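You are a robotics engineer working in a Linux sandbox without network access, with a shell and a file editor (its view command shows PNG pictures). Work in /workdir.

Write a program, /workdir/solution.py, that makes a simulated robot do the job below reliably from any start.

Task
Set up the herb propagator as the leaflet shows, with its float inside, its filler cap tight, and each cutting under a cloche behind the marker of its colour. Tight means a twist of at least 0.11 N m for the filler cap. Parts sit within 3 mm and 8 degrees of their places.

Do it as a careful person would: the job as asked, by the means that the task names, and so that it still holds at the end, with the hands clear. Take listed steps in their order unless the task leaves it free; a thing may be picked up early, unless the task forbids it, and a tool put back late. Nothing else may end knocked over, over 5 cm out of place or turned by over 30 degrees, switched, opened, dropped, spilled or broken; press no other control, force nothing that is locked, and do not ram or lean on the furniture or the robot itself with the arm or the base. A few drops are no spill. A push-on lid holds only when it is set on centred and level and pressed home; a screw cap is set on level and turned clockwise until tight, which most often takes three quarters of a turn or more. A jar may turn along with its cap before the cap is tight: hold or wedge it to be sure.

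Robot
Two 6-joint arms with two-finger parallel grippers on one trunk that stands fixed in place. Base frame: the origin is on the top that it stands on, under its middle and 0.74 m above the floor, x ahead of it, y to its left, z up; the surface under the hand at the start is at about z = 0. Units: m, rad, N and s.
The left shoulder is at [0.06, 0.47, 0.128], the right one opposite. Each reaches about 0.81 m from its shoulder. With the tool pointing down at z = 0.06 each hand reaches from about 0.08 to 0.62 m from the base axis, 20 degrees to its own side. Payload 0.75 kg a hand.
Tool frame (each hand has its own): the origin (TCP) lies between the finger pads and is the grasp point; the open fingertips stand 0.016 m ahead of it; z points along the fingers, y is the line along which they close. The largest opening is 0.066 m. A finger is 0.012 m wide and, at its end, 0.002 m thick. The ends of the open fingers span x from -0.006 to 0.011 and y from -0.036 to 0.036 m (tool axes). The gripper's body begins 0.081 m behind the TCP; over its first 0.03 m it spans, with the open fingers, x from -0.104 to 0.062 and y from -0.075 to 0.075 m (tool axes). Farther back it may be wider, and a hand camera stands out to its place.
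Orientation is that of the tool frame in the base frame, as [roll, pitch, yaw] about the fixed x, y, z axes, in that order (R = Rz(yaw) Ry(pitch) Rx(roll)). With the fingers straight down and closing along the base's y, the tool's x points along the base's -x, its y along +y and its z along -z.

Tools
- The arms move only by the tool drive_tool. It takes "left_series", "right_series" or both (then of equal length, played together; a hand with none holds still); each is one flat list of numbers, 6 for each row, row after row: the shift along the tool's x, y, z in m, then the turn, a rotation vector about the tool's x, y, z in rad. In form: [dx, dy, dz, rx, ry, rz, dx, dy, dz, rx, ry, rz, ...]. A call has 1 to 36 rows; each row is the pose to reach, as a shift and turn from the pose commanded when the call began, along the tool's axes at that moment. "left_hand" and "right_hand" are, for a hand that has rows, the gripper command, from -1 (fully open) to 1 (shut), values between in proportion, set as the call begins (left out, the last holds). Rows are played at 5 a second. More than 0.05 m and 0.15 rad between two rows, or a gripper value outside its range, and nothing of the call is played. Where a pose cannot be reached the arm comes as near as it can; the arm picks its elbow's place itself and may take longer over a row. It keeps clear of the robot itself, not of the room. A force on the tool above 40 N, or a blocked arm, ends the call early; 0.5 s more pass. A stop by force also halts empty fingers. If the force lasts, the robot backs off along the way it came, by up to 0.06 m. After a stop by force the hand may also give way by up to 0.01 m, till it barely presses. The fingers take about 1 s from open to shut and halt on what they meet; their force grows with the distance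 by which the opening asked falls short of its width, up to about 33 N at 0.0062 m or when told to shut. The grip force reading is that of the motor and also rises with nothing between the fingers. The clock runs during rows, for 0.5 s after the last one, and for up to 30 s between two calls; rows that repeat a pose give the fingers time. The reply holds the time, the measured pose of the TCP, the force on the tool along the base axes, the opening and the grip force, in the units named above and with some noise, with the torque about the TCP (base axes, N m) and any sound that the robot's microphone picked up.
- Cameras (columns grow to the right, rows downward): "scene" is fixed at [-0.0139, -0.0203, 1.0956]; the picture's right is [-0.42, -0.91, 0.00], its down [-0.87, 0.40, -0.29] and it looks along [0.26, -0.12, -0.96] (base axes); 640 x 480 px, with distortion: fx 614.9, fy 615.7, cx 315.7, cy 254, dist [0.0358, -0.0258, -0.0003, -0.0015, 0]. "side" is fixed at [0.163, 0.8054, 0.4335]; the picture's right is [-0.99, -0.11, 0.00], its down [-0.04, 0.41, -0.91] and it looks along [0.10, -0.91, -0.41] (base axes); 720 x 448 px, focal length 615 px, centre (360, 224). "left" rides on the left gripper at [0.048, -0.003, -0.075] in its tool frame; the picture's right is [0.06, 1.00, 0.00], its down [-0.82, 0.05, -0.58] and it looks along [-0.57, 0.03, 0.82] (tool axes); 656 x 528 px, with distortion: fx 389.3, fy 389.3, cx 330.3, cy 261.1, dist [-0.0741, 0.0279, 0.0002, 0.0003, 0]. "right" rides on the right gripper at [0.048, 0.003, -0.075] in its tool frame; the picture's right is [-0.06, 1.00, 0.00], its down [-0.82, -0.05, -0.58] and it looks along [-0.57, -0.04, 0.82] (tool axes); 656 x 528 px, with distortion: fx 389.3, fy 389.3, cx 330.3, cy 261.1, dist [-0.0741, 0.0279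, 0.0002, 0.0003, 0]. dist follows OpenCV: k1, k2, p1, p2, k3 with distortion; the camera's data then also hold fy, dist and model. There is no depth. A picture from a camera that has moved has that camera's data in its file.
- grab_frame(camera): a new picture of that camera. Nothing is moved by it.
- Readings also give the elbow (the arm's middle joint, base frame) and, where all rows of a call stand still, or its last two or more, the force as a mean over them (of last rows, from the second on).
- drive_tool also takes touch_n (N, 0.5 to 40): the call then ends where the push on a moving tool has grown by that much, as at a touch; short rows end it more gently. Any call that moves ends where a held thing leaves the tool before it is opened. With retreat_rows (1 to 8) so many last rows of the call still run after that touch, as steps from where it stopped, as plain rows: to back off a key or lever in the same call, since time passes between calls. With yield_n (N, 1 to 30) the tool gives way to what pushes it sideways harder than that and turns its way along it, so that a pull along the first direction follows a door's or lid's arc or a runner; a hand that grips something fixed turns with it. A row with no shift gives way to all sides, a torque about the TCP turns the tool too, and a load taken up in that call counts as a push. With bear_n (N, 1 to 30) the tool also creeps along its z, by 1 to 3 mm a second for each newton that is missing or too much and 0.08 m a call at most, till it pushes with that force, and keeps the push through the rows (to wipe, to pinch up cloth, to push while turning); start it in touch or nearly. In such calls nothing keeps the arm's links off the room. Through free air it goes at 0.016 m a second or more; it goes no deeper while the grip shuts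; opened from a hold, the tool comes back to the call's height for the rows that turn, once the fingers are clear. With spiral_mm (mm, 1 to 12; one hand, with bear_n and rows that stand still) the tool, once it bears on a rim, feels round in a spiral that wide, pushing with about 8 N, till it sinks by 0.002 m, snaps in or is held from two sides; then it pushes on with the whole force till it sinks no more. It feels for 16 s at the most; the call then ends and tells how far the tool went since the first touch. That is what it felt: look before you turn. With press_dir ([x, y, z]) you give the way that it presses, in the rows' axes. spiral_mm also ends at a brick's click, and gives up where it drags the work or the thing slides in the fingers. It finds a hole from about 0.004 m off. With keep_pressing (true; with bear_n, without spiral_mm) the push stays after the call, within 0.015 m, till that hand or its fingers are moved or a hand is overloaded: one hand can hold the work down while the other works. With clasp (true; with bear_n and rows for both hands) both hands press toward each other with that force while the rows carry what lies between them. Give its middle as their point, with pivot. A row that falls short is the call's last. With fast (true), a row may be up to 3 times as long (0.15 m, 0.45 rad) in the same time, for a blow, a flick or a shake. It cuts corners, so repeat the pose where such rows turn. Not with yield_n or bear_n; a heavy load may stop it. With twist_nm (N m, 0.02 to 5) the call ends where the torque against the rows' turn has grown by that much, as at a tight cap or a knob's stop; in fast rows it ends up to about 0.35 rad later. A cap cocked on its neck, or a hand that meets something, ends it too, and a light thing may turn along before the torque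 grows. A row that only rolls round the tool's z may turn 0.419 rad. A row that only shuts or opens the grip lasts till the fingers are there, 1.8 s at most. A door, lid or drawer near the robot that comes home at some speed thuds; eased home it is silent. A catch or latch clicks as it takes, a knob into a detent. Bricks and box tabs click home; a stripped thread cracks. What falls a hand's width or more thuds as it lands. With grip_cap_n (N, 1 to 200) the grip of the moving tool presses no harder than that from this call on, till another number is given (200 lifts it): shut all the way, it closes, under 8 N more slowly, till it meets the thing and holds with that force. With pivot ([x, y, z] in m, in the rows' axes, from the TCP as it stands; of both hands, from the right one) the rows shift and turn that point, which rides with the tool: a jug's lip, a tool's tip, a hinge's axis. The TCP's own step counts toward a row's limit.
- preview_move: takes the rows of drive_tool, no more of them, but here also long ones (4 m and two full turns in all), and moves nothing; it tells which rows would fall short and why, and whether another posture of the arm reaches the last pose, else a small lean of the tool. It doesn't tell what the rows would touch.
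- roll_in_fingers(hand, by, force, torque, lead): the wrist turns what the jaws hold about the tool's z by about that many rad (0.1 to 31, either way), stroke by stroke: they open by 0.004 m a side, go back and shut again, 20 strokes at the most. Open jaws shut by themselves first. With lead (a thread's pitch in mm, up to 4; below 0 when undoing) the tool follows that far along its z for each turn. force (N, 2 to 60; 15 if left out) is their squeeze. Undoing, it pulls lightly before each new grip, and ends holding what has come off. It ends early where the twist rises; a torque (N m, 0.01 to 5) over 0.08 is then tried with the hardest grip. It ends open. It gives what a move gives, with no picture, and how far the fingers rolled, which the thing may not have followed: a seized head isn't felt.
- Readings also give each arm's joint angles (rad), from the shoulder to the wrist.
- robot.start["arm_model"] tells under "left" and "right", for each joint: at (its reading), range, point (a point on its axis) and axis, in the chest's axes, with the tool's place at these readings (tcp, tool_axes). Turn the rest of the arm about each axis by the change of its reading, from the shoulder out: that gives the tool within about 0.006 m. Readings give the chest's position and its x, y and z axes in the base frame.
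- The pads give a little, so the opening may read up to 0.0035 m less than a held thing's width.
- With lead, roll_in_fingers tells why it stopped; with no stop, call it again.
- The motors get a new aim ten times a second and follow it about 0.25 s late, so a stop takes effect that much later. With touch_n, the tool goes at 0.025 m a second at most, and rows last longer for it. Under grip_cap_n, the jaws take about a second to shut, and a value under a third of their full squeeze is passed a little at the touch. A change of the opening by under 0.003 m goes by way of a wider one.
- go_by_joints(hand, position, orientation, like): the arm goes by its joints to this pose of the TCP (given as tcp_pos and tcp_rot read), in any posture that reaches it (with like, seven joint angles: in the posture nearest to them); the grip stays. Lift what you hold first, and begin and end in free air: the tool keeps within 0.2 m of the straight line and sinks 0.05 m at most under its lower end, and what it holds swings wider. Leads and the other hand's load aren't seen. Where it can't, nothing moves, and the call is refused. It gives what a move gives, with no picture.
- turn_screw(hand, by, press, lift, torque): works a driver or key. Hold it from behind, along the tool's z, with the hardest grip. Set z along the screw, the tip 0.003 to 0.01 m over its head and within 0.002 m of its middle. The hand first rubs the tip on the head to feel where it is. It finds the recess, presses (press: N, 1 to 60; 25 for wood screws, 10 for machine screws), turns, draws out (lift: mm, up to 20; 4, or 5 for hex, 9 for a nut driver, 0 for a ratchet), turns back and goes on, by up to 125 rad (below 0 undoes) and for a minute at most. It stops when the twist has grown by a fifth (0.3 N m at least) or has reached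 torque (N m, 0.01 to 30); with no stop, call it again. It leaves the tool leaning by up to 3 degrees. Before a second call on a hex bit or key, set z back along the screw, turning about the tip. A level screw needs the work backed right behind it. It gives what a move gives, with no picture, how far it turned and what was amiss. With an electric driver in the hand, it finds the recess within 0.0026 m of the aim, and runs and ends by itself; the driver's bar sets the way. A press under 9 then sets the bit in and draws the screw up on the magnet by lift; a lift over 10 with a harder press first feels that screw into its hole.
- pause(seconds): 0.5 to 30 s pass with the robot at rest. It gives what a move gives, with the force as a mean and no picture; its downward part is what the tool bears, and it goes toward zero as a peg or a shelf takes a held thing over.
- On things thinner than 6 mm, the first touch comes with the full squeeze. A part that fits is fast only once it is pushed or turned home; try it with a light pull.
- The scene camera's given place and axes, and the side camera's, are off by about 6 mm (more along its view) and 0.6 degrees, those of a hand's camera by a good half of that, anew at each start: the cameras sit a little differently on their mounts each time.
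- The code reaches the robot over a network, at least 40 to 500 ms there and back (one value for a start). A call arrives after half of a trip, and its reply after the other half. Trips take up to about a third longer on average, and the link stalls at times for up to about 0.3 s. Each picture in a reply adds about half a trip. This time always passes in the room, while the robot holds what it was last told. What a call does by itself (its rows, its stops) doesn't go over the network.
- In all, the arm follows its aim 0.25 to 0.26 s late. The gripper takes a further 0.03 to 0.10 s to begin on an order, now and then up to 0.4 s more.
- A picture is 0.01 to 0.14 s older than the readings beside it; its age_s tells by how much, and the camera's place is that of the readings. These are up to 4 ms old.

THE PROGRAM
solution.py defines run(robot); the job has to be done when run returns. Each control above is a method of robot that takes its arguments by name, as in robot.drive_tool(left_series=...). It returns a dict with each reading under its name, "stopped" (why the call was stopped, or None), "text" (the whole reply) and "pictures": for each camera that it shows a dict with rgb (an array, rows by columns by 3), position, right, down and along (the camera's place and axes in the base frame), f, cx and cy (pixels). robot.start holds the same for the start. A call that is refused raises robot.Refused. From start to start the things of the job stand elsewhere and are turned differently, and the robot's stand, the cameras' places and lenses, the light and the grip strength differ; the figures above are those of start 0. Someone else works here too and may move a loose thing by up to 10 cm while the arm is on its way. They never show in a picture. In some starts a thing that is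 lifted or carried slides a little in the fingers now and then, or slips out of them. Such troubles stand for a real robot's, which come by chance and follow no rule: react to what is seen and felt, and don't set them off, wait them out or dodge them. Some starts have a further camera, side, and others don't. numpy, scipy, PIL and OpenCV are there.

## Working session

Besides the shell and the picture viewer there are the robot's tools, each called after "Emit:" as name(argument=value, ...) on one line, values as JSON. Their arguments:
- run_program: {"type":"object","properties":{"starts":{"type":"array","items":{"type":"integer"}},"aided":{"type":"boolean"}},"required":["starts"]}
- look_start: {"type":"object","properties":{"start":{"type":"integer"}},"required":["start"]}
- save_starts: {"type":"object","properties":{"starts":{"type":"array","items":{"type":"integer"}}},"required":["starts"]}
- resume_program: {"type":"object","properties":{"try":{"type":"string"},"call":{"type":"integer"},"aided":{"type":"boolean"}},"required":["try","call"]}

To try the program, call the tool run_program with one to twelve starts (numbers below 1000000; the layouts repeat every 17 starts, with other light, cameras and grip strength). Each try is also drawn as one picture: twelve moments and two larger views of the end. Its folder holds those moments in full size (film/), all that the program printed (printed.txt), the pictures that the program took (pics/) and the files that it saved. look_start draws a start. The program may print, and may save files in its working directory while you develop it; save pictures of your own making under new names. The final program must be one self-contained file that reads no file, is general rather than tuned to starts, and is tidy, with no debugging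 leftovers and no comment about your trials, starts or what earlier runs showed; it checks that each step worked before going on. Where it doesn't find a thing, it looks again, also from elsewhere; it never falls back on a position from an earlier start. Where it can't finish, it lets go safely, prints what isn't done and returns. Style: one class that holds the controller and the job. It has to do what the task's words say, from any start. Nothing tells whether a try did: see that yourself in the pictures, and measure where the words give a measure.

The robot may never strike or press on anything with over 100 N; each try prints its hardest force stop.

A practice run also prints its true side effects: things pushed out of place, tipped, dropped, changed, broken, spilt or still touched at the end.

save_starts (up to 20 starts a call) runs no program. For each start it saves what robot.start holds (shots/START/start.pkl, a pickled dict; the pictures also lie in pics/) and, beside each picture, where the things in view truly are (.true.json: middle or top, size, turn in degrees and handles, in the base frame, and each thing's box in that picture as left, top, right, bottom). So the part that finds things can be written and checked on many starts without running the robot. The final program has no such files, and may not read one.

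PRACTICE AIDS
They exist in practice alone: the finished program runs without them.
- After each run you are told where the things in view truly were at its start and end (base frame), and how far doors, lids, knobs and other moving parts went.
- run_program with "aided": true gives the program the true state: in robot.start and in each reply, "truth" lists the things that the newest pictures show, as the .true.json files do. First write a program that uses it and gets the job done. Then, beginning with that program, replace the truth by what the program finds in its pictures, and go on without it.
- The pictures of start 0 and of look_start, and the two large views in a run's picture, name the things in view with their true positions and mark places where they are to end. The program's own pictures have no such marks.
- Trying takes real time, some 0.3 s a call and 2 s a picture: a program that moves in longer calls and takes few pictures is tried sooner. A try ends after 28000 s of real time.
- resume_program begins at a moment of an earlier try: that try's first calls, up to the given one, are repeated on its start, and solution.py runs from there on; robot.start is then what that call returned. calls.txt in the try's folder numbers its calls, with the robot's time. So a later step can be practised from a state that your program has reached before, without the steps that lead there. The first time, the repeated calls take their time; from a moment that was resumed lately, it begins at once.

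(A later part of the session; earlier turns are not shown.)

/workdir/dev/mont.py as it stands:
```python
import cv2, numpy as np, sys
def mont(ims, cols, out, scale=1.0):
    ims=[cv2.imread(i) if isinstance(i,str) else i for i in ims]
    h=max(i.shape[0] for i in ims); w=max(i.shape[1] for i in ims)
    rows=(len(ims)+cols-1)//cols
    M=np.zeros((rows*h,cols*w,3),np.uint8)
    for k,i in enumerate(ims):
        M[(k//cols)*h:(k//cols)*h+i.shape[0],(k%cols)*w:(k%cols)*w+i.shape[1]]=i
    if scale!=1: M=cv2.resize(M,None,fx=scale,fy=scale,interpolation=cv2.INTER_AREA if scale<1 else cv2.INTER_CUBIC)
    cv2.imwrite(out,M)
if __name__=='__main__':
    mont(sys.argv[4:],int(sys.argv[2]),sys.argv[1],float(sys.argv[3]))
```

View /workdir/tmp/m1.jpg

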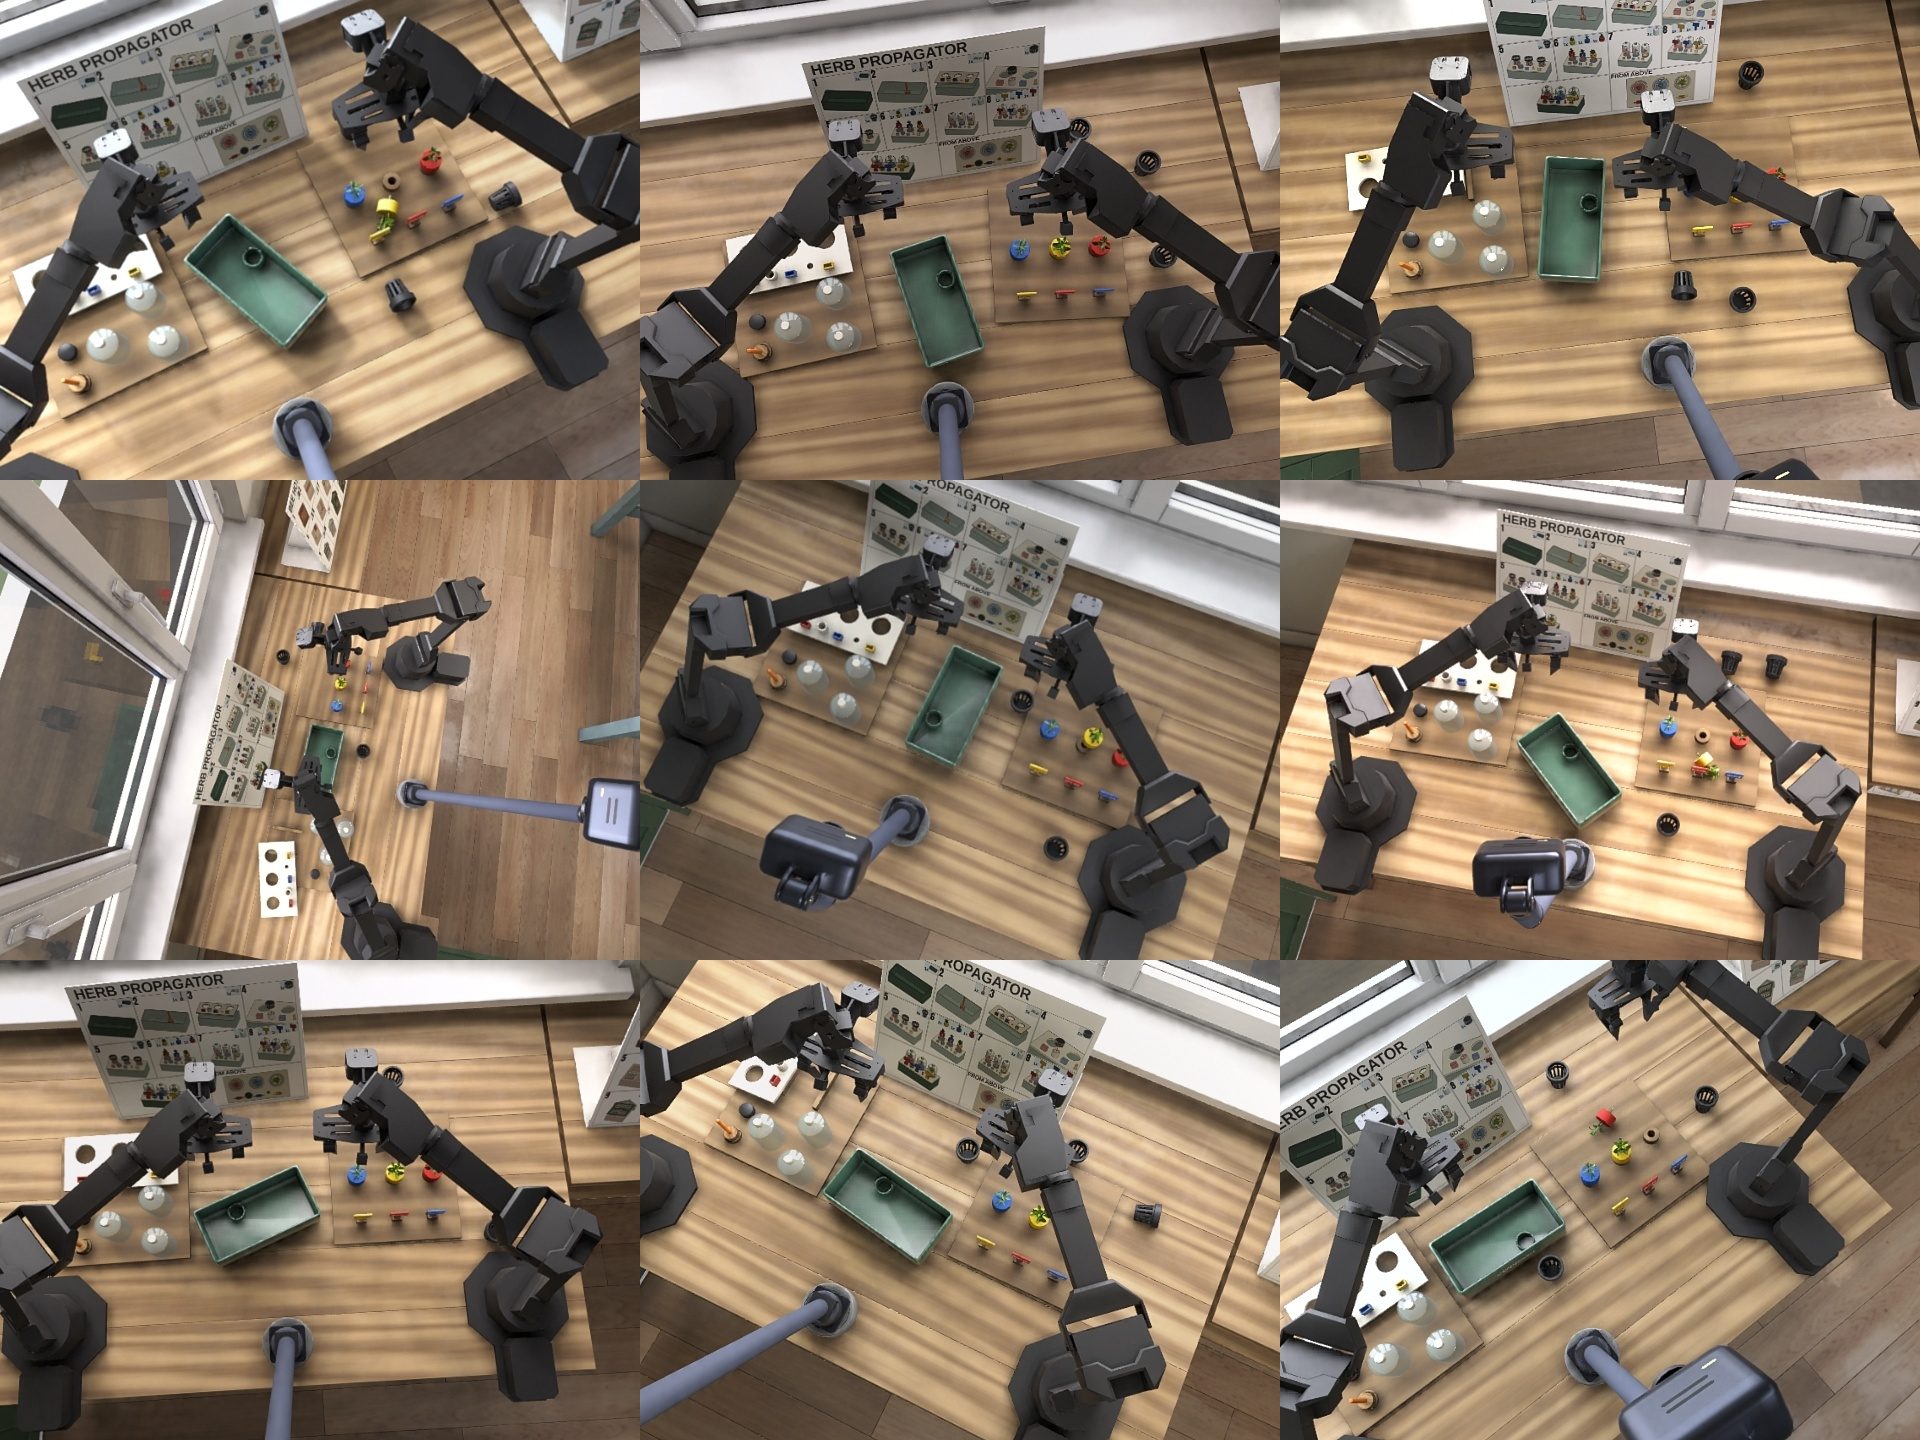

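View /workdir/tmp/m2.jpg

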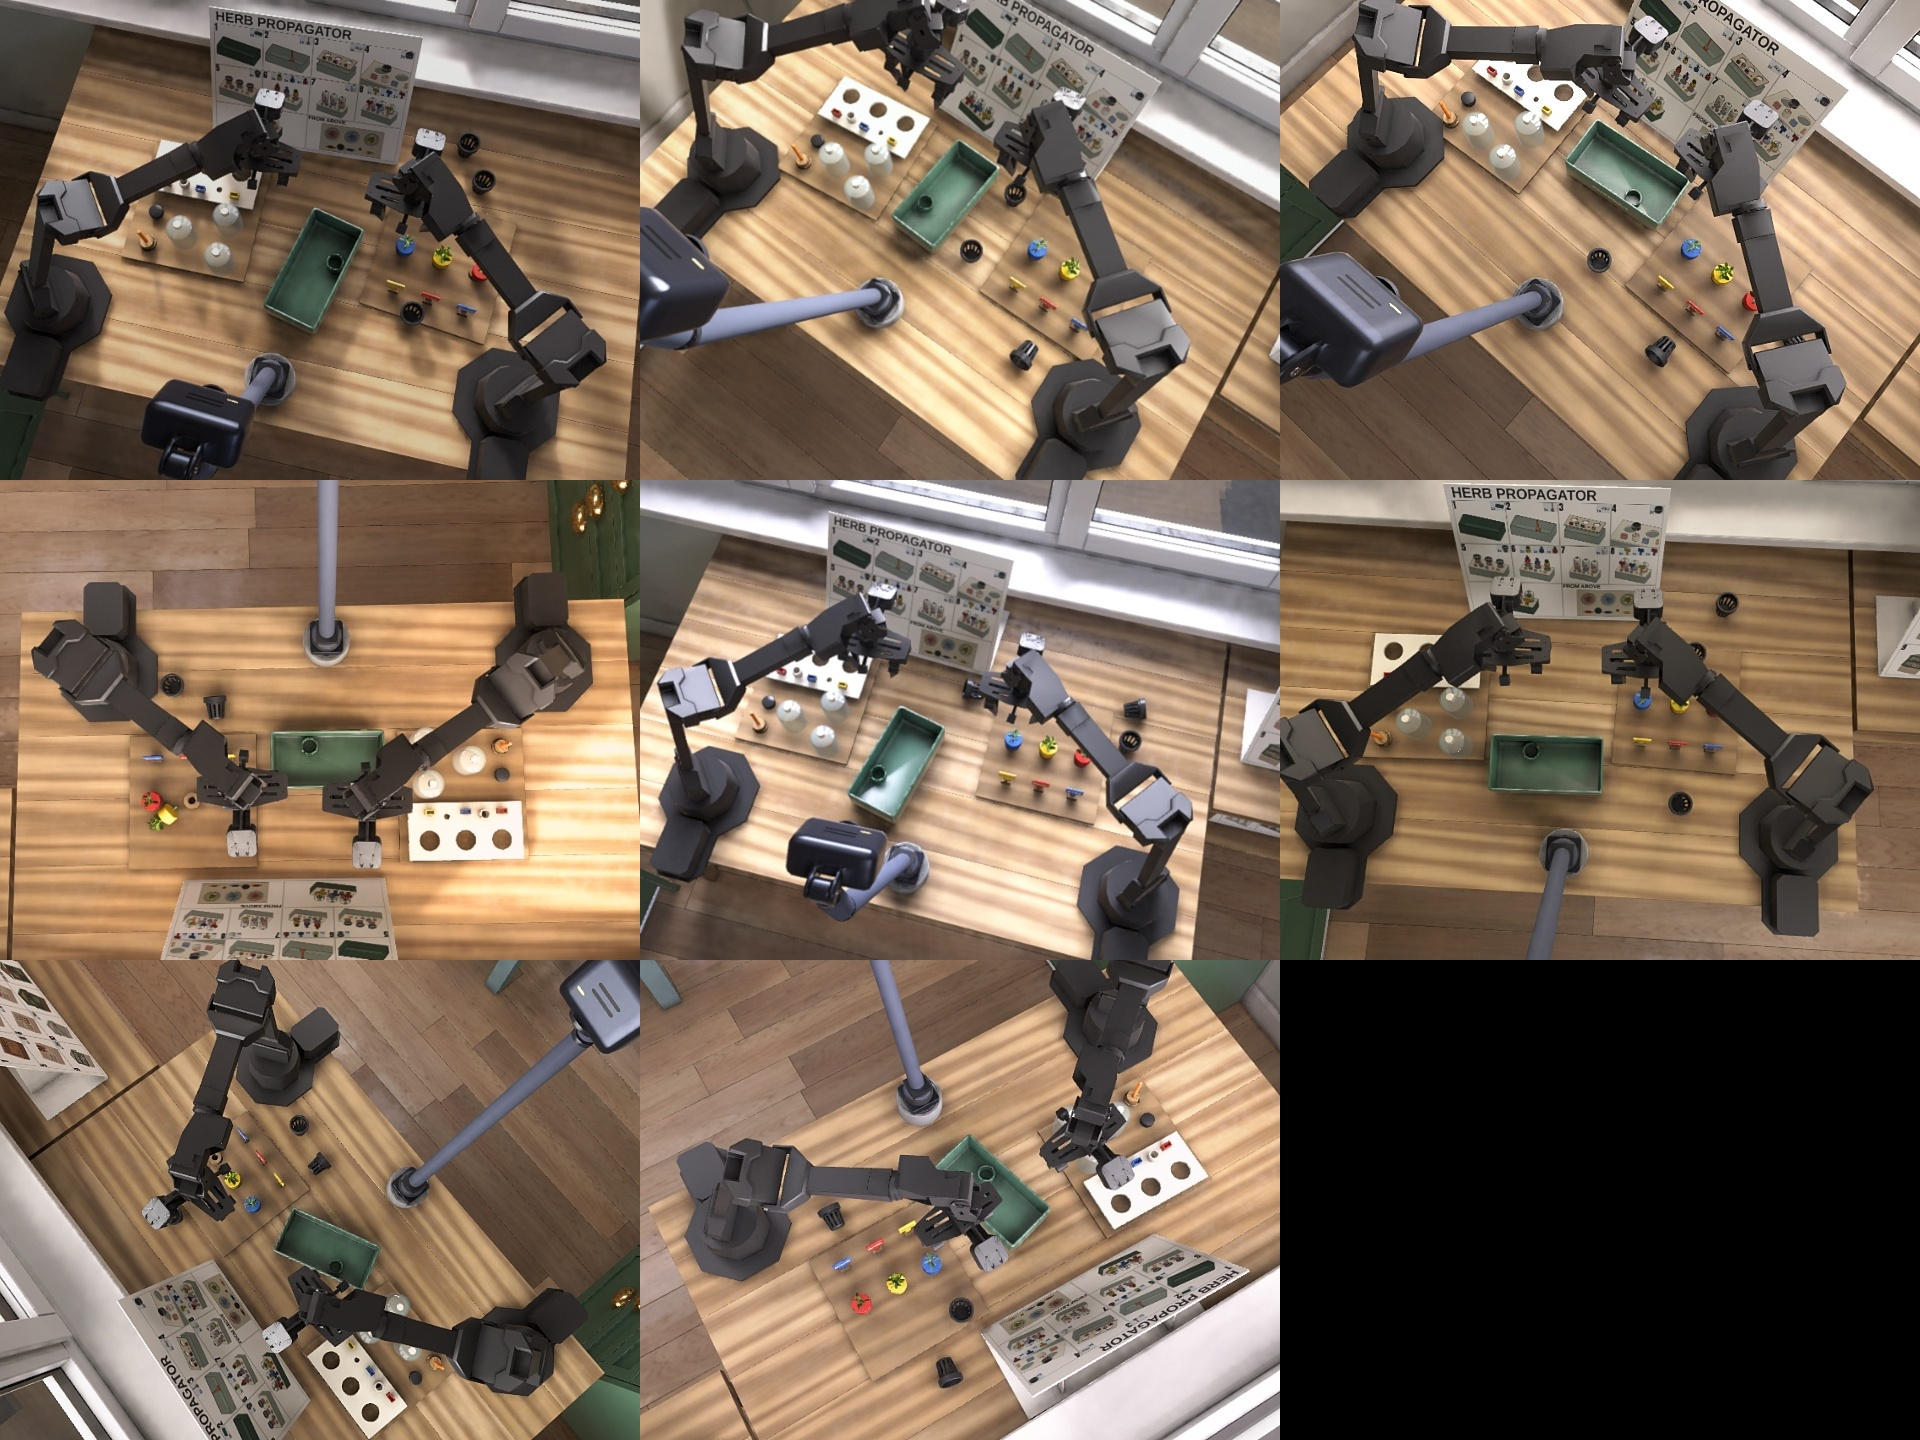

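```bash
cd /workdir && cat > dev/base0.py <<'E'
import numpy as np, pickle, time, os, sys
from scipy.spatial.transform import Rotation as Rot
def down(yaw=0, tilt=0, roll=0):
    R0=np.diag([-1.,1,-1])
    return Rot.from_euler('z',yaw,degrees=True).as_matrix()@R0@Rot.from_euler('y',tilt,degrees=True).as_matrix()@Rot.from_euler('x',roll,degrees=True).as_matrix()
class B:
    def __init__(s,robot):
        s.r=robot; s.last=robot.start; s.cmd={}; s.log=[]
        for h in('left','right'): s.sync(h)
        s.rec('start',{},robot.start)
    def rec(s,name,kw,r):
        s.log.append(dict(name=name,kw=kw,r=r,cmd={h:(p.copy(),R.copy()) for h,(p,R) in s.cmd.items()}))
    def pose(s,h):
        return np.array(s.last[h+'_tcp_pos']),Rot.from_euler('xyz',s.last[h+'_tcp_rot']).as_matrix()
    def sync(s,h): s.cmd[h]=s.pose(h)
    def call(s,name,**kw):
        t=time.time()
        r=getattr(s.r,name)(**kw)
        if 'left_tcp_pos' in r: s.last=r
        s.rec(name,kw,r)
        return r
    def move(s,h,p,R=None,grip=None,step=0.04,hold=0,**kw):
        p=np.array(p,float)
        while True:
            p0,R0=s.cmd[h]
            if R is None: R=R0
            d=R0.T@(p-p0); w=Rot.from_matrix(R0.T@R).as_rotvec()
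            n=max(1,int(np.ceil(max(np.linalg.norm(d)/step,np.linalg.norm(w)/0.13))))
            m=min(n,36-hold)
            rows=[np.r_[d,w]*(i+1)/n for i in range(m)]
            rows+=[rows[-1]]*hold
            a={h+'_series':[float(x) for x in np.ravel(rows)]}
            if grip is not None: a[h+'_hand']=grip
            s.cmd[h]=(p0+R0@rows[-1][:3],R0@Rot.from_rotvec(rows[-1][3:]).as_matrix())
            r=s.call('drive_tool',**a,**kw)
            if r['stopped']:
                print('STOP',r['stopped']); s.sync(h); return r
            if m==n: return r
    def grab(s,c):
        return s.call('grab_frame',camera=c)
    def save(s):
        pickle.dump(s.log,open('log.pkl','wb'))
E
cat dev/base0.py > solution.py; cat >> solution.py <<'E'
def run(robot):
    print(os.getcwd(), os.cpu_count())
    b=B(robot)
    t=time.time()
    r=b.move('right',[0.25,-0.35,0.25],down(0,0),hold=2); print(r['text'], r.keys(), r['pictures'].keys(), time.time()-t)
    r=b.move('left',[0.36,0.05,0.22],down(0,-20),hold=2); print(r['text'], time.time()-t)
    r=b.grab('left'); print(r['text'], r.keys(), time.time()-t)
    r=b.call('preview_move',left_series=[0,0,0,0,0,0, 0,0,0.01,0,0,0, 0,-0.6,0,0,0,0]); print(r)
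    for y in (0.12,-0.05):
        for x,z in ((0.44,0.15),(0.48,0.23)):
            b.move('left',[x,y,z],down(0,-20),hold=2); b.grab('left')
    b.move('left',[0.33,0.2,0.22],down(0,0),hold=2); b.grab('left')
    b.move('left',[0.40,0.234,0.12],down(0,20),hold=2); b.grab('left')
    b.grab('scene')
    print(time.time()-t)
    b.save()
E
```

```text
(no output)
```

Emit:
run_program(starts=[0], aided=true)

```text
start 0: the program ran to its end; ended at 16 s after 17 calls; force stops 0; side effects: none; picture: runs/003_start0/film.png
truly, at the start (base frame, m): stoneware trough middle [0.263, -0.031, 0.031], turned 24.0 degrees; level float middle [0.231, 0.315, 0.048], turned -89.0 degrees; pot deck middle [0.408, 0.234, 0.034], turned -89.0 degrees; net pot middle [0.137, -0.251, 0.021], turned -92.0 degrees; basil cutting middle [0.335, -0.42, 0.047], turned -90.0 degrees; basil marker middle [0.245, -0.34, 0.034], turned -90.0 degrees; cloche middle [0.263, 0.243, 0.051], turned -89.0 degrees; net pot middle [0.463, -0.318, 0.032], turned 117.0 degrees; sage cutting middle [0.335, -0.26, 0.047], turned -90.0 degrees; sage marker middle [0.245, -0.415, 0.034], turned -90.0 degrees; cloche middle [0.225, 0.15, 0.051], turned -89.0 degrees; net pot middle [0.215, -0.514, 0.021], turned -4.0 degrees; oregano cutting middle [0.279, -0.3, 0.026], turned 57.0 degrees; oregano marker middle [0.245, -0.265, 0.034], turned -90.0 degrees; cloche middle [0.313, 0.157, 0.051], turned -89.0 degrees; filler cap middle [0.291, 0.317, 0.016], turned -89.0 degrees
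truly, at the end (base frame, m): stoneware trough middle [0.263, -0.031, 0.031], turned 24.0 degrees; level float middle [0.231, 0.315, 0.048], turned -89.0 degrees; pot deck middle [0.408, 0.234, 0.034], turned -89.0 degrees; net pot middle [0.137, -0.251, 0.021], turned -92.0 degrees; basil cutting middle [0.335, -0.42, 0.047], turned -90.0 degrees; basil marker middle [0.245, -0.34, 0.034], turned -90.0 degrees; cloche middle [0.263, 0.243, 0.051], turned -89.0 degrees; net pot middle [0.463, -0.318, 0.032], turned 117.0 degrees; sage cutting middle [0.335, -0.26, 0.047], turned -90.0 degrees; sage marker middle [0.245, -0.415, 0.034], turned -90.0 degrees; cloche middle [0.225, 0.15, 0.051], turned -89.0 degrees; net pot middle [0.215, -0.514, 0.021], turned -4.0 degrees; oregano cutting middle [0.279, -0.3, 0.026], turned 57.0 degrees; oregano marker middle [0.245, -0.265, 0.034], turned -90.0 degrees; cloche middle [0.313, 0.157, 0.051], turned -89.0 degrees; filler cap middle [0.291, 0.317, 0.016], turned -89.0 degrees
st pose from here)', 'left hand would fall short': 'row 3 (row 3: the arm is stretched; short by 0.532 m and 0.0 rad; no clear posture reaches the last pose from here)', 'truth': [{'name': 'stoneware trough', 'centre': [0.263, -0.031, 0.031], 'size': [0.236, 0.118, 0.062], 'yaw': 24.0, 'tilt': 0, 'foot_top_z': [0.0, 0.062]}, {'name': 'level float', 'centre': [0.231, 0.315, 0.048], 'size': [0.028, 0.028, 0.08], 'yaw': -89.0, 'tilt': 0, 'foot_top_z': [0.008, 0.088]}, {'name': 'pot deck', 'centre': [0.408, 0.234, 0.034], 'size': [0.236, 0.118, 0.033], 'yaw': -89.0, 'tilt': 0, 'foot_top_z': [0.017, 0.05]}, {'name': 'net pot', 'centre': [0.137, -0.251, 0.021], 'size': [0.049, 0.049, 0.048], 'yaw': -92.0, 'tilt': 76, 'foot_top_z': [-0.009, 0.05]}, {'name':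 'basil cutting', 'centre': [0.335, -0.42, 0.047], 'size': [0.039, 0.039, 0.074], 'yaw': -90.0, 'tilt': 0, 'foot_top_z': [0.01, 0.084]}, {'name': 'basil marker', 'centre': [0.245, -0.34, 0.034], 'size': [0.038, 0.004, 0.052], 'yaw': -90.0, 'tilt': 0, 'foot_top_z': [0.008, 0.06]}, {'name': 'cloche', 'centre': [0.263, 0.243, 0.051], 'size': [0.058, 0.058, 0.086], 'yaw': -89.0, 'tilt': 0, 'foot_top_z': [0.008, 0.094]}, {'name': 'net pot', 'centre': [0.463, -0.318, 0.032], 'size': [0.049, 0.049, 0.048], 'yaw': 117.0, 'tilt': 0, 'foot_top_z': [0.008, 0.056]}, {'name': 'sage cutting', 'centre': [0.335, -0.26, 0.047], 'size': [0.039, 0.039, 0.074], 'yaw': -90.0, 'tilt': 0, 'foot_top_z': [0.01, 0.084]}, {'name': 'sage marker', 'centre': [0.245, -0.415, 0.034], 'size': [0.038, 0.004, 0.052], 'yaw': -90.0, 'tilt': 0, 'foot_top_z': [0.008, 0.06]}, {'name': 'cloche', 'centre': [0.225, 0.15, 0.051], 'size': [0.058, 0.058, 0.086], 'yaw': -89.0, 'tilt': 0, 'foot_top_z': [0.008, 0.094]}, {'name': 'net pot', 'centre': [0.215, -0.514, 0.021], 'size': [0.049, 0.049, 0.048], 'yaw': -4.0, 'tilt': 79, 'foot_top_z': [-0.013, 0.055]}, {'name': 'oregano cutting', 'centre': [0.279, -0.3, 0.026], 'size': [0.039, 0.039, 0.074], 'yaw': 57.0, 'tilt': 93, 'foot_top_z': [-0.002, 0.055]}, {'name': 'oregano marker', 'centre': [0.245, -0.265, 0.034], 'size': [0.038, 0.004, 0.052], 'yaw': -90.0, 'tilt': 0, 'foot_top_z': [0.008, 0.06]}, {'name': 'cloche', 'centre': [0.313, 0.157, 0.051], 'size': [0.058, 0.058, 0.086], 'yaw': -89.0, 'tilt': 0, 'foot_top_z': [0.008, 0.094]}, {'name': 'filler cap', 'centre': [0.291, 0.317, 0.016], 'size': [0.03, 0.03, 0.015], 'yaw': -89.0, 'tilt': 0, 'foot_top_z': [0.008, 0.023]}], 'pictures': {}}
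12.524576663970947
```

```bash
cd /workdir/runs/003_start0 && ls -R . | tr '\n' ' '; cut -c1-600 printed.txt | head -60; cat calls.txt | cut -c1-200; df -h /workdir
```

```text
.: calls.txt film film.png log.pkl pics printed.txt solution.py  ./film: 00_0s.png 01_0s.png 02_6s.png 03_6s.png 04_6s.png 05_13s.png 06_13s.png 07_16s.png 08_16s.png 09_16s.png 10_16s.png 11_16s.png  ./pics: 000_left.json 000_left.png 000_right.json 000_right.png 000_scene.json 000_scene.png 000_side.json 000_side.png 003_left.json 003_left.png 007_left.json 007_left.png 009_left.json 009_left.png 011_left.json 011_left.png 013_left.json 013_left.png 016_left.json 016_left.png 018_left.json 018_left.png 019_scene.json 019_scene.png /workdir/runs/003_start0 2
t: 1.6
left_tcp_pos: [0.3451, 0.0707, 0.2247]
left_tcp_rot: [3.126, -0.011, 3.138]
left_force: [-0.7, 0.7, -0.4]
left_mean force: [-1.35, 2.26, -1.5]
left_ft_torque: [0.02, 0.0, 0.02]
left_width: 0.0662
left_grasp_force: 0.1
left_joint angles: [0.951, 0.524, 0.0, 0.824, 0.0, 1.813, 0.946]
left_elbow: [0.176, 0.3052, 0.3584]
right_tcp_pos: [0.2523, -0.3478, 0.2498]
right_tcp_rot: [-3.141, 0.002, -3.142]
right_force: [1.8, 1.1, 1.6]
right_mean force: [1.2, 0.94, 1.48]
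right_ft_torque: [-0.04, 0.07, -0.03]
right_width: 0.066
right_grasp_force: 0.1
right_joint angles: [0.567, -0.431, 0.0, 1.922, -0.002, 1.649, 0.567]
right_elbow: [0.0007, -0.5087, 0.4247]
right joints allow a turn about the tool's z of: [2.443, -3.491]
chest position: [-0.0002, 0.0001, 0.128]
chest axes: [[1.0, 0.0, 0.0], [0.0, 1.0, 0.0], [0.0, 0.0, 1.0]] dict_keys(['stopped', 'text', 't', 'left_tcp_pos', 'left_tcp_rot', 'left_force', 'left_mean force', 'left_ft_torque', 'left_width', 'left_grasp_force', 'left_joint angles', 'left_elbow', 'right_tcp_pos', 'right_tcp_rot', 'right_force', 'right_mean force', 'right_ft_torque', 'right_width', 'right_grasp_force', 'right_joint angles', 'right_elbow', "right joints allow a turn about the tool's z of", 'chest position', 'chest axes', 'truth', 'pictures']) dict_keys([]) 0.7380406856536865
t: 3.3
left_tcp_pos: [0.3598, 0.0492, 0.2128]
left_tcp_rot: [3.124, 0.341, 3.135]
left_force: [1.8, -4.1, 1.8]
left_mean force: [2.67, -4.83, 1.57]
left_ft_torque: [0.07, 0.06, 0.02]
left_width: 0.0662
left_grasp_force: 0.0
left_joint angles: [1.068, 0.454, 0.0, 1.018, -0.304, 1.517, 1.056]
left_elbow: [0.1473, 0.3086, 0.3703]
right_tcp_pos: [0.2522, -0.3479, 0.2496]
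right_tcp_rot: [-3.141, 0.002, -3.142]
right_force: [1.8, 1.5, 1.0]
right_mean force: [1.81, 1.08, 1.16]
right_ft_torque: [-0.08, 0.06, 0.01]
right_width: 0.066
right_grasp_force: 0.1
right_joint angles: [0.567, -0.433, 0.0, 1.923, -0.002, 1.649, 0.567]
right_elbow: [0.0007, -0.5087, 0.4247]
left joints allow a turn about the tool's z of: [4.014, -1.92]
chest position: [-0.0002, 0.0001, 0.128]
chest axes: [[1.0, 0.0, 0.0], [0.0, 1.0, 0.0], [0.0, 0.0, 1.0]] 1.3839037418365479
taken dict_keys(['stopped', 'text', 'taken', 'truth', 'pictures']) 2.3570353984832764
{'stopped': None, 'text': 'left hand would fall short: row 3 (row 3: the arm is stretched; short by 0.532 m and 0.0 rad; no clear posture reaches the last pose from here)', 'left hand would fall short': 'row 3 (row 3: the arm is stretched; short by 0.532 m and 0.0 rad; no clear posture reaches the last pose from here)', 'truth': [{'name': 'stoneware trough', 'centre': [0.263, -0.031, 0.031], 'size': [0.236, 0.118, 0.062], 'yaw': 24.0, 'tilt': 0, 'foot_top_z': [0.0, 0.062]}, {'name': 'level float', 'centre': [0.231, 0.315, 0.048], 'size': [0.028, 0.028, 0.08], 'yaw': -89.0, 'tilt': 0, 'foot_top
12.524576663970947
1 1.6 s drive_tool
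2 3.3 s drive_tool
3 3.5 s grab_frame
4 3.7 s preview_move
5 5.6 s drive_tool
6 5.8 s grab_frame
7 7.5 s drive_tool
8 7.7 s grab_frame
9 9.1 s drive_tool
10 9.2 s grab_frame
11 10.2 s drive_tool
12 10.3 s grab_frame
13 13.3 s drive_tool
14 13.5 s grab_frame
15 15.5 s drive_tool
16 15.6 s grab_frame
17 15.9 s grab_frame
Filesystem      Size  Used Avail Use% Mounted on
/dev/vda        252G  1.5G   80G   2% /
```

View /workdir/runs/003_start0/film.png

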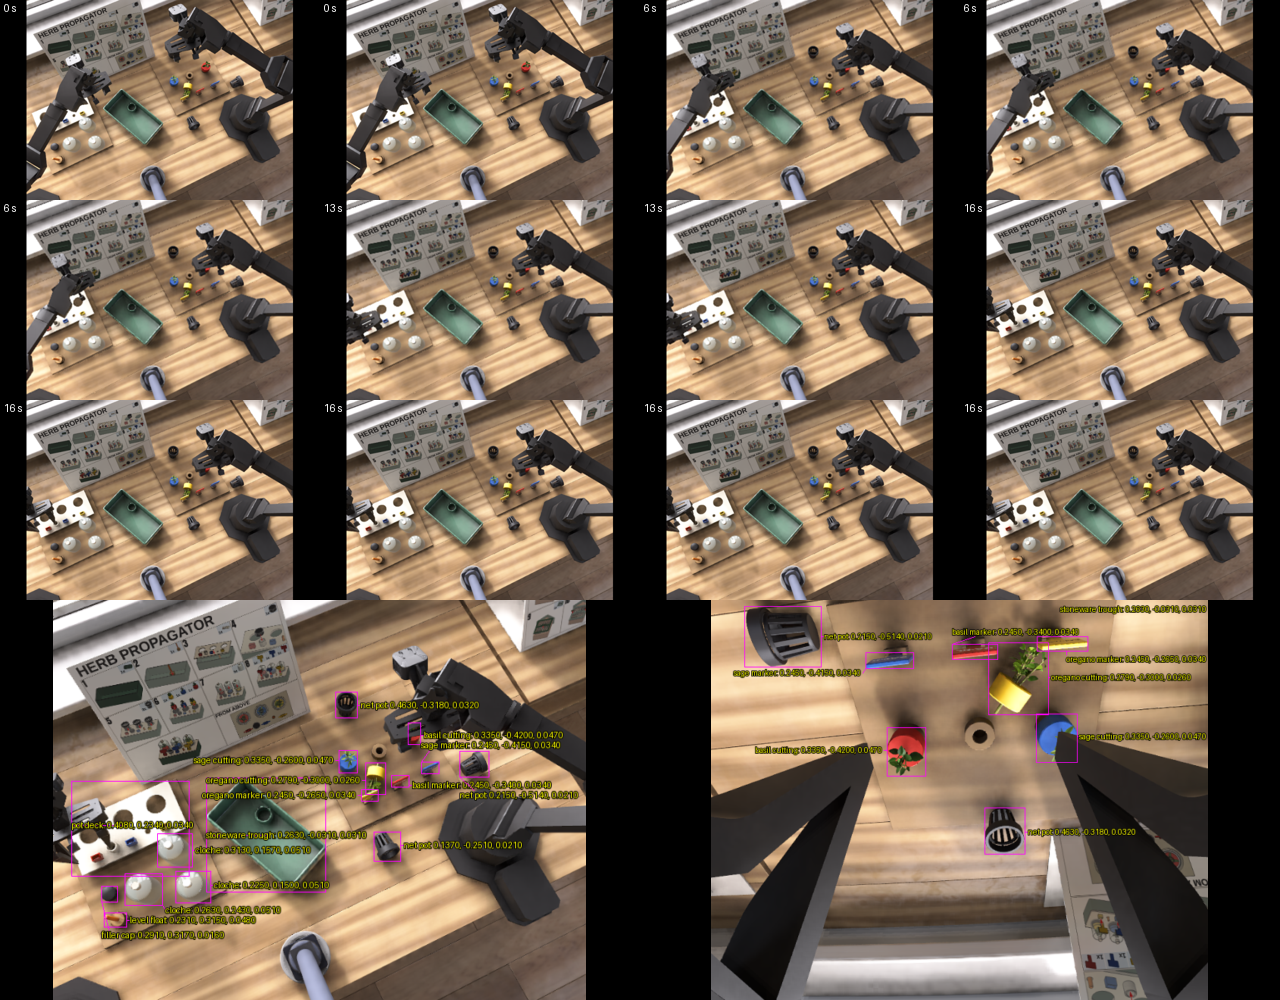

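```bash
cd /workdir && python3 -c "
import sys; sys.path.insert(0,'dev')
from mont import *
mont([cv2.imread(f'runs/003_start0/pics/{k:03d}_left.png')[::-1,::-1] for k in (7,9,11,13,16,18)],3,'tmp/m1.jpg')"
```

```text
(no output)
```

View /workdir/tmp/m1.jpg

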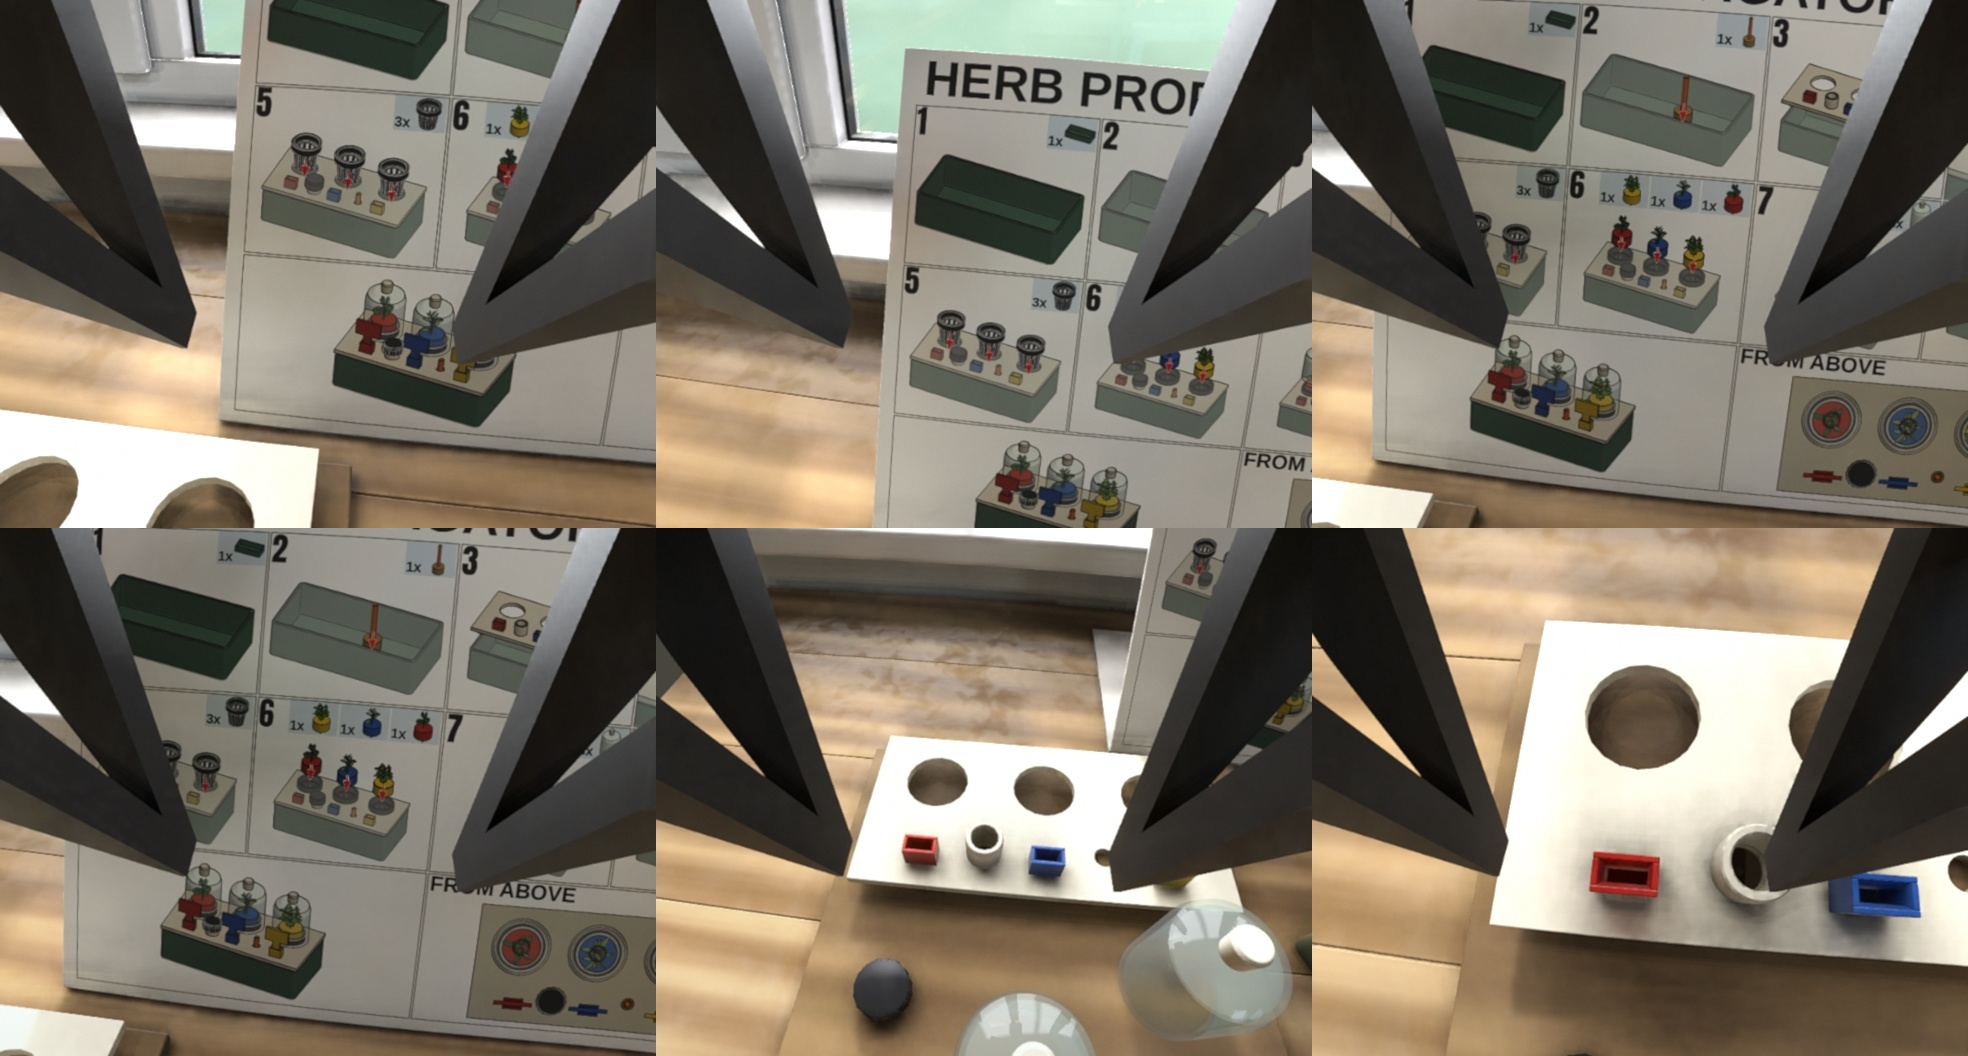

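```bash
cd /workdir && cat > dev/kin.py <<'E'
import numpy as np, pickle, cv2
from scipy.spatial.transform import Rotation as Rot
SIDE={'left':1.,'right':-1.}
UP,FORE,HAND,CRANK=0.30585,0.3,0.1997,0.19595
def rz(a): c,s=np.cos(a),np.sin(a); return np.array([[c,-s,0],[s,c,0],[0,0,1.]])
def ry(a): c,s=np.cos(a),np.sin(a); return np.array([[c,0,s],[0,1.,0],[-s,0,c]])
def rx(a): c,s=np.cos(a),np.sin(a); return np.array([[1.,0,0],[0,c,-s],[0,s,c]])
def TT(R=np.eye(3),p=(0,0,0)):
    T=np.eye(4); T[:3,:3]=R; T[:3,3]=p; return T
def inv(T): return TT(T[:3,:3].T,-T[:3,:3].T@T[:3,3])
def ex(v): return TT(Rot.from_rotvec(v[3:]).as_matrix(),v[:3])
def lg(T): return np.r_[T[:3,3],Rot.from_matrix(T[:3,:3]).as_rotvec()]
def q6(q7): return np.array(q7)[[0,1,3,4,5,6]]
def fk(h,q):
    s=-SIDE[h]
    A=rz(s*q[0]); p=np.array([0.06,0.47*SIDE[h],0.128])
    p=p+A@ry(q[1]+CRANK)[:,2]*UP
    B=A@ry(q[1]+q[2]); p=p+B[:,2]*FORE
    R=B@rz(s*q[3])@ry(q[4])@rz(s*q[5])
    return TT(R,p+R[:,2]*HAND)
def ik(h,T):
    s=-SIDE[h]
    w=T[:3,3]-T[:3,2]*HAND-np.array([0.06,0.47*SIDE[h],0.128])
    a=np.arctan2(w[1],w[0]); r=np.hypot(w[0],w[1]); d=np.linalg.norm(w)
    c=(d*d-UP*UP-FORE*FORE)/(2*UP*FORE)
    if abs(c)>1: return None
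    e=np.arccos(c); b=np.arctan2(r,w[2])-np.arctan2(FORE*np.sin(e),UP+FORE*c)
    M=(rz(a)@ry(b+e)).T@T[:3,:3]
    return np.array([s*a,b-CRANK,e+CRANK,s*np.arctan2(M[1,2],M[0,2]),np.arccos(M[2,2]),s*np.arctan2(M[2,1],-M[2,0])])
def reading(r,h): return TT(Rot.from_euler('xyz',r[h+'_tcp_rot']).as_matrix(),r[h+'_tcp_pos'])
def campose(p):
    R=np.c_[p['right'],p['down'],p['along']]; u,_,v=np.linalg.svd(R)
    return TT(u@v,p['position'])
def KD(p): return np.array([[p['f'],0,p['cx']],[0,p.get('fy',p['f']),p['cy']],[0,0,1.]]),np.array(p.get('dist',np.zeros(5)),float)
if __name__=='__main__':
    np.set_printoptions(precision=4,suppress=True,linewidth=150)
    for k in range(17):
        s=pickle.load(open(f'/workdir/shots/{k}/start.pkl','rb'))
        for h in SIDE:
            q=q6(s['arm_model'][h]['at']); T=reading(s,h); p=s['pictures'][h]
            if k<3: print(k,h,lg(inv(T)@fk(h,q)),ik(h,T)-q)
            if h=='left' or k<2: print(k,h,s['arm_model'][h]['point'][1],lg(inv(T)@campose(p)),p['f'],p['cx'],p['cy'],p['dist'],p['rgb'].shape)
        p=s['pictures']['scene']; print('     scene',p['position'],p['along'],p['f'],p['rgb'].shape,'side',s['pictures']['side']['position'] if 'side' in s['pictures'] else None)
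E
python3 dev/kin.py
```

```text
0 left [ 0.0002 -0.0001  0.0001 -0.0001 -0.0005  0.0012] [-0.0006  0.0004 -0.0009  0.0005  0.0007  0.0007]
0 left [0.06, 0.47, 0.0] [ 0.0483 -0.0027 -0.0747 -0.4917 -0.4622  1.4595] 389.3 330.3 261.1 [-0.0741  0.0279  0.0002  0.0003  0.    ] (528, 656, 3)
0 right [ 0.0001 -0.0001 -0.0001  0.0009 -0.0003  0.0002] [-0.0006  0.0001  0.0002  0.0009 -0.0006 -0.0006]
0 right [0.06, -0.47, 0.0] [ 0.0472  0.0021 -0.075  -0.4691 -0.4991  1.5751] 389.3 330.3 261.1 [-0.0741  0.0279  0.0002  0.0003  0.    ] (528, 656, 3)
     scene [-0.0139 -0.0203  1.0956] [ 0.2599 -0.1211 -0.958 ] 614.9 (480, 640, 3) side [0.163  0.8054 0.4335]
1 left [ 0.     -0.0002 -0.      0.0006  0.0003  0.0005] [-0.     -0.0005  0.0009 -0.0006 -0.0002  0.0004]
1 left [0.06, 0.47, 0.0] [ 0.0477 -0.0028 -0.0747 -0.4883 -0.4625  1.4576] 389.3 330.3 261.1 [-0.0741  0.0279  0.0002  0.0003  0.    ] (528, 656, 3)
1 right [ 0.0002 -0.0001 -0.     -0.0002 -0.0002  0.0004] [-0.0001  0.0008 -0.0009 -0.      0.0004 -0.0006]
1 right [0.06, -0.47, 0.0] [ 0.0492  0.0026 -0.0749 -0.4679 -0.4992  1.5739] 389.3 330.3 261.1 [-0.0741  0.0279  0.0002  0.0003  0.    ] (528, 656, 3)
     scene [ 0.0647 -0.0342  1.146 ] [ 0.1956 -0.0288 -0.9803] 566.6 (480, 640, 3) side [-0.5797 -0.974   0.6892]
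2 left [ 0.0001  0.0001  0.     -0.0007 -0.0003  0.0004] [-0.0003  0.0004 -0.0005  0.0008 -0.0001  0.0003]
2 left [0.06, 0.47, 0.0] [ 0.048  -0.0029 -0.0747 -0.4902 -0.4608  1.4595] 389.3 330.3 261.1 [-0.0741  0.0279  0.0002  0.0003  0.    ] (528, 656, 3)
2 right [-0.0001  0.0001  0.     -0.0001 -0.0002 -0.0015] [-0.     -0.0006  0.001   0.0002 -0.0003  0.0015]
     scene [0.007  0.1339 1.2002] [ 0.1819 -0.0223 -0.9831] 605.6 (480, 640, 3) side [0.6387 1.0012 0.6007]
3 left [0.06, 0.47, 0.0] [ 0.0479 -0.003  -0.0748 -0.4891 -0.4626  1.4609] 389.3 330.3 261.1 [-0.0741  0.0279  0.0002  0.0003  0.    ] (528, 656, 3)
     scene [0.3392 0.0445 1.2033] [ 0.0288 -0.159  -0.9869] 341.4 (480, 640, 3) side [ 0.0202 -1.0067  0.3787]
4 left [0.06, 0.47, 0.0] [ 0.048  -0.0032 -0.0749 -0.489  -0.4603  1.4587] 389.3 330.3 261.1 [-0.0741  0.0279  0.0002  0.0003  0.    ] (528, 656, 3)
     scene [-0.1161 -0.142   1.3918] [ 0.2312  0.0895 -0.9688] 667.4 (480, 640, 3) side [0.2627 0.8368 0.5297]
5 left [0.06, 0.47, 0.0] [ 0.048  -0.0028 -0.075  -0.489  -0.4598  1.4589] 389.3 330.3 261.1 [-0.0741  0.0279  0.0002  0.0003  0.    ] (528, 656, 3)
     scene [-0.2277 -0.0997  1.4395] [ 0.3552  0.0585 -0.933 ] 667.4 (480, 640, 3) side [0.3795 0.9354 0.5374]
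6 left [0.06, 0.47, 0.0] [ 0.0483 -0.0031 -0.0746 -0.4899 -0.4629  1.4585] 389.3 330.3 261.1 [-0.0741  0.0279  0.0002  0.0003  0.    ] (528, 656, 3)
     scene [ 0.024  -0.0565  1.1592] [ 0.2104 -0.0136 -0.9775] 559.1 (480, 640, 3) side [-0.3349  1.1512  0.5222]
7 left [0.06, 0.47, 0.0] [ 0.048  -0.0029 -0.0749 -0.4898 -0.462   1.461 ] 389.3 330.3 261.1 [-0.0741  0.0279  0.0002  0.0003  0.    ] (528, 656, 3)
     scene [ 0.0353 -0.267   1.1116] [ 0.2174  0.1048 -0.9704] 559.6 (480, 640, 3) side [ 0.0359 -0.9592  0.4265]
8 left [0.06, 0.47, 0.0] [ 0.0477 -0.0028 -0.0749 -0.4907 -0.462   1.4597] 389.3 330.3 261.1 [-0.0741  0.0279  0.0002  0.0003  0.    ] (528, 656, 3)
     scene [-0.0561  0.0435  1.0793] [ 0.246  -0.1878 -0.9509] 567.0 (480, 640, 3) side [ 0.406  -0.9779  0.4074]
9 left [0.06, 0.47, 0.0] [ 0.0479 -0.0031 -0.0748 -0.4918 -0.4617  1.4598] 389.3 330.3 261.1 [-0.0741  0.0279  0.0002  0.0003  0.    ] (528, 656, 3)
     scene [-0.1315 -0.1232  1.3898] [ 0.2859  0.0627 -0.9562] 667.4 (480, 640, 3) side [0.4038 0.8737 0.3796]
10 left [0.06, 0.47, 0.0] [ 0.0482 -0.0025 -0.0749 -0.487  -0.4626  1.4593] 389.3 330.3 261.1 [-0.0741  0.0279  0.0002  0.0003  0.    ] (528, 656, 3)
     scene [-0.0621 -0.2387  1.0142] [ 0.2348  0.166  -0.9578] 476.5 (480, 640, 3) side [ 0.3449 -0.8282  0.4876]
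11 left [0.06, 0.47, 0.0] [ 0.0479 -0.0031 -0.0745 -0.488  -0.4632  1.4614] 389.3 330.3 261.1 [-0.0741  0.0279  0.0002  0.0003  0.    ] (528, 656, 3)
     scene [-0.0282 -0.1753  1.1029] [ 0.1569  0.136  -0.9782] 539.5 (480, 640, 3) side [-0.431   0.6321  0.5577]
12 left [0.06, 0.47, 0.0] [ 0.0481 -0.0032 -0.0747 -0.4899 -0.4611  1.4596] 389.3 330.3 261.1 [-0.0741  0.0279  0.0002  0.0003  0.    ] (528, 656, 3)
     scene [ 0.3597 -0.025   1.439 ] [-0.1141  0.0018 -0.9935] 667.4 (480, 640, 3) side [-1.0651 -1.5336  0.9866]
13 left [0.06, 0.47, 0.0] [ 0.0479 -0.0028 -0.0748 -0.4914 -0.4636  1.4607] 389.3 330.3 261.1 [-0.0741  0.0279  0.0002  0.0003  0.    ] (528, 656, 3)
     scene [-0.2368 -0.1657  1.4353] [ 0.3634  0.0905 -0.9272] 667.4 (480, 640, 3) side [-0.1429  0.8671  0.4732]
14 left [0.06, 0.47, 0.0] [ 0.0479 -0.0027 -0.0748 -0.4895 -0.4626  1.4602] 389.3 330.3 261.1 [-0.0741  0.0279  0.0002  0.0003  0.    ] (528, 656, 3)
     scene [ 0.056  -0.0743  1.1499] [ 0.172   0.0103 -0.985 ] 525.0 (480, 640, 3) side [ 0.523  -0.869   0.4511]
15 left [0.06, 0.47, 0.0] [ 0.0484 -0.003  -0.0747 -0.4905 -0.4614  1.4574] 389.3 330.3 261.1 [-0.0741  0.0279  0.0002  0.0003  0.    ] (528, 656, 3)
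     scene [0.3309 0.0139 1.1346] [-0.0887 -0.1085 -0.9901] 444.0 (480, 640, 3) side [-0.1709  1.1028  0.661 ]
16 left [0.06, 0.47, 0.0] [ 0.0478 -0.0031 -0.0748 -0.489  -0.4626  1.4597] 389.3 330.3 261.1 [-0.0741  0.0279  0.0002  0.0003  0.    ] (528, 656, 3)
     scene [ 0.6112 -0.256   1.3702] [-0.2457  0.1439 -0.9586] 667.4 (480, 640, 3) side [-0.1143 -1.074   0.6018]
```

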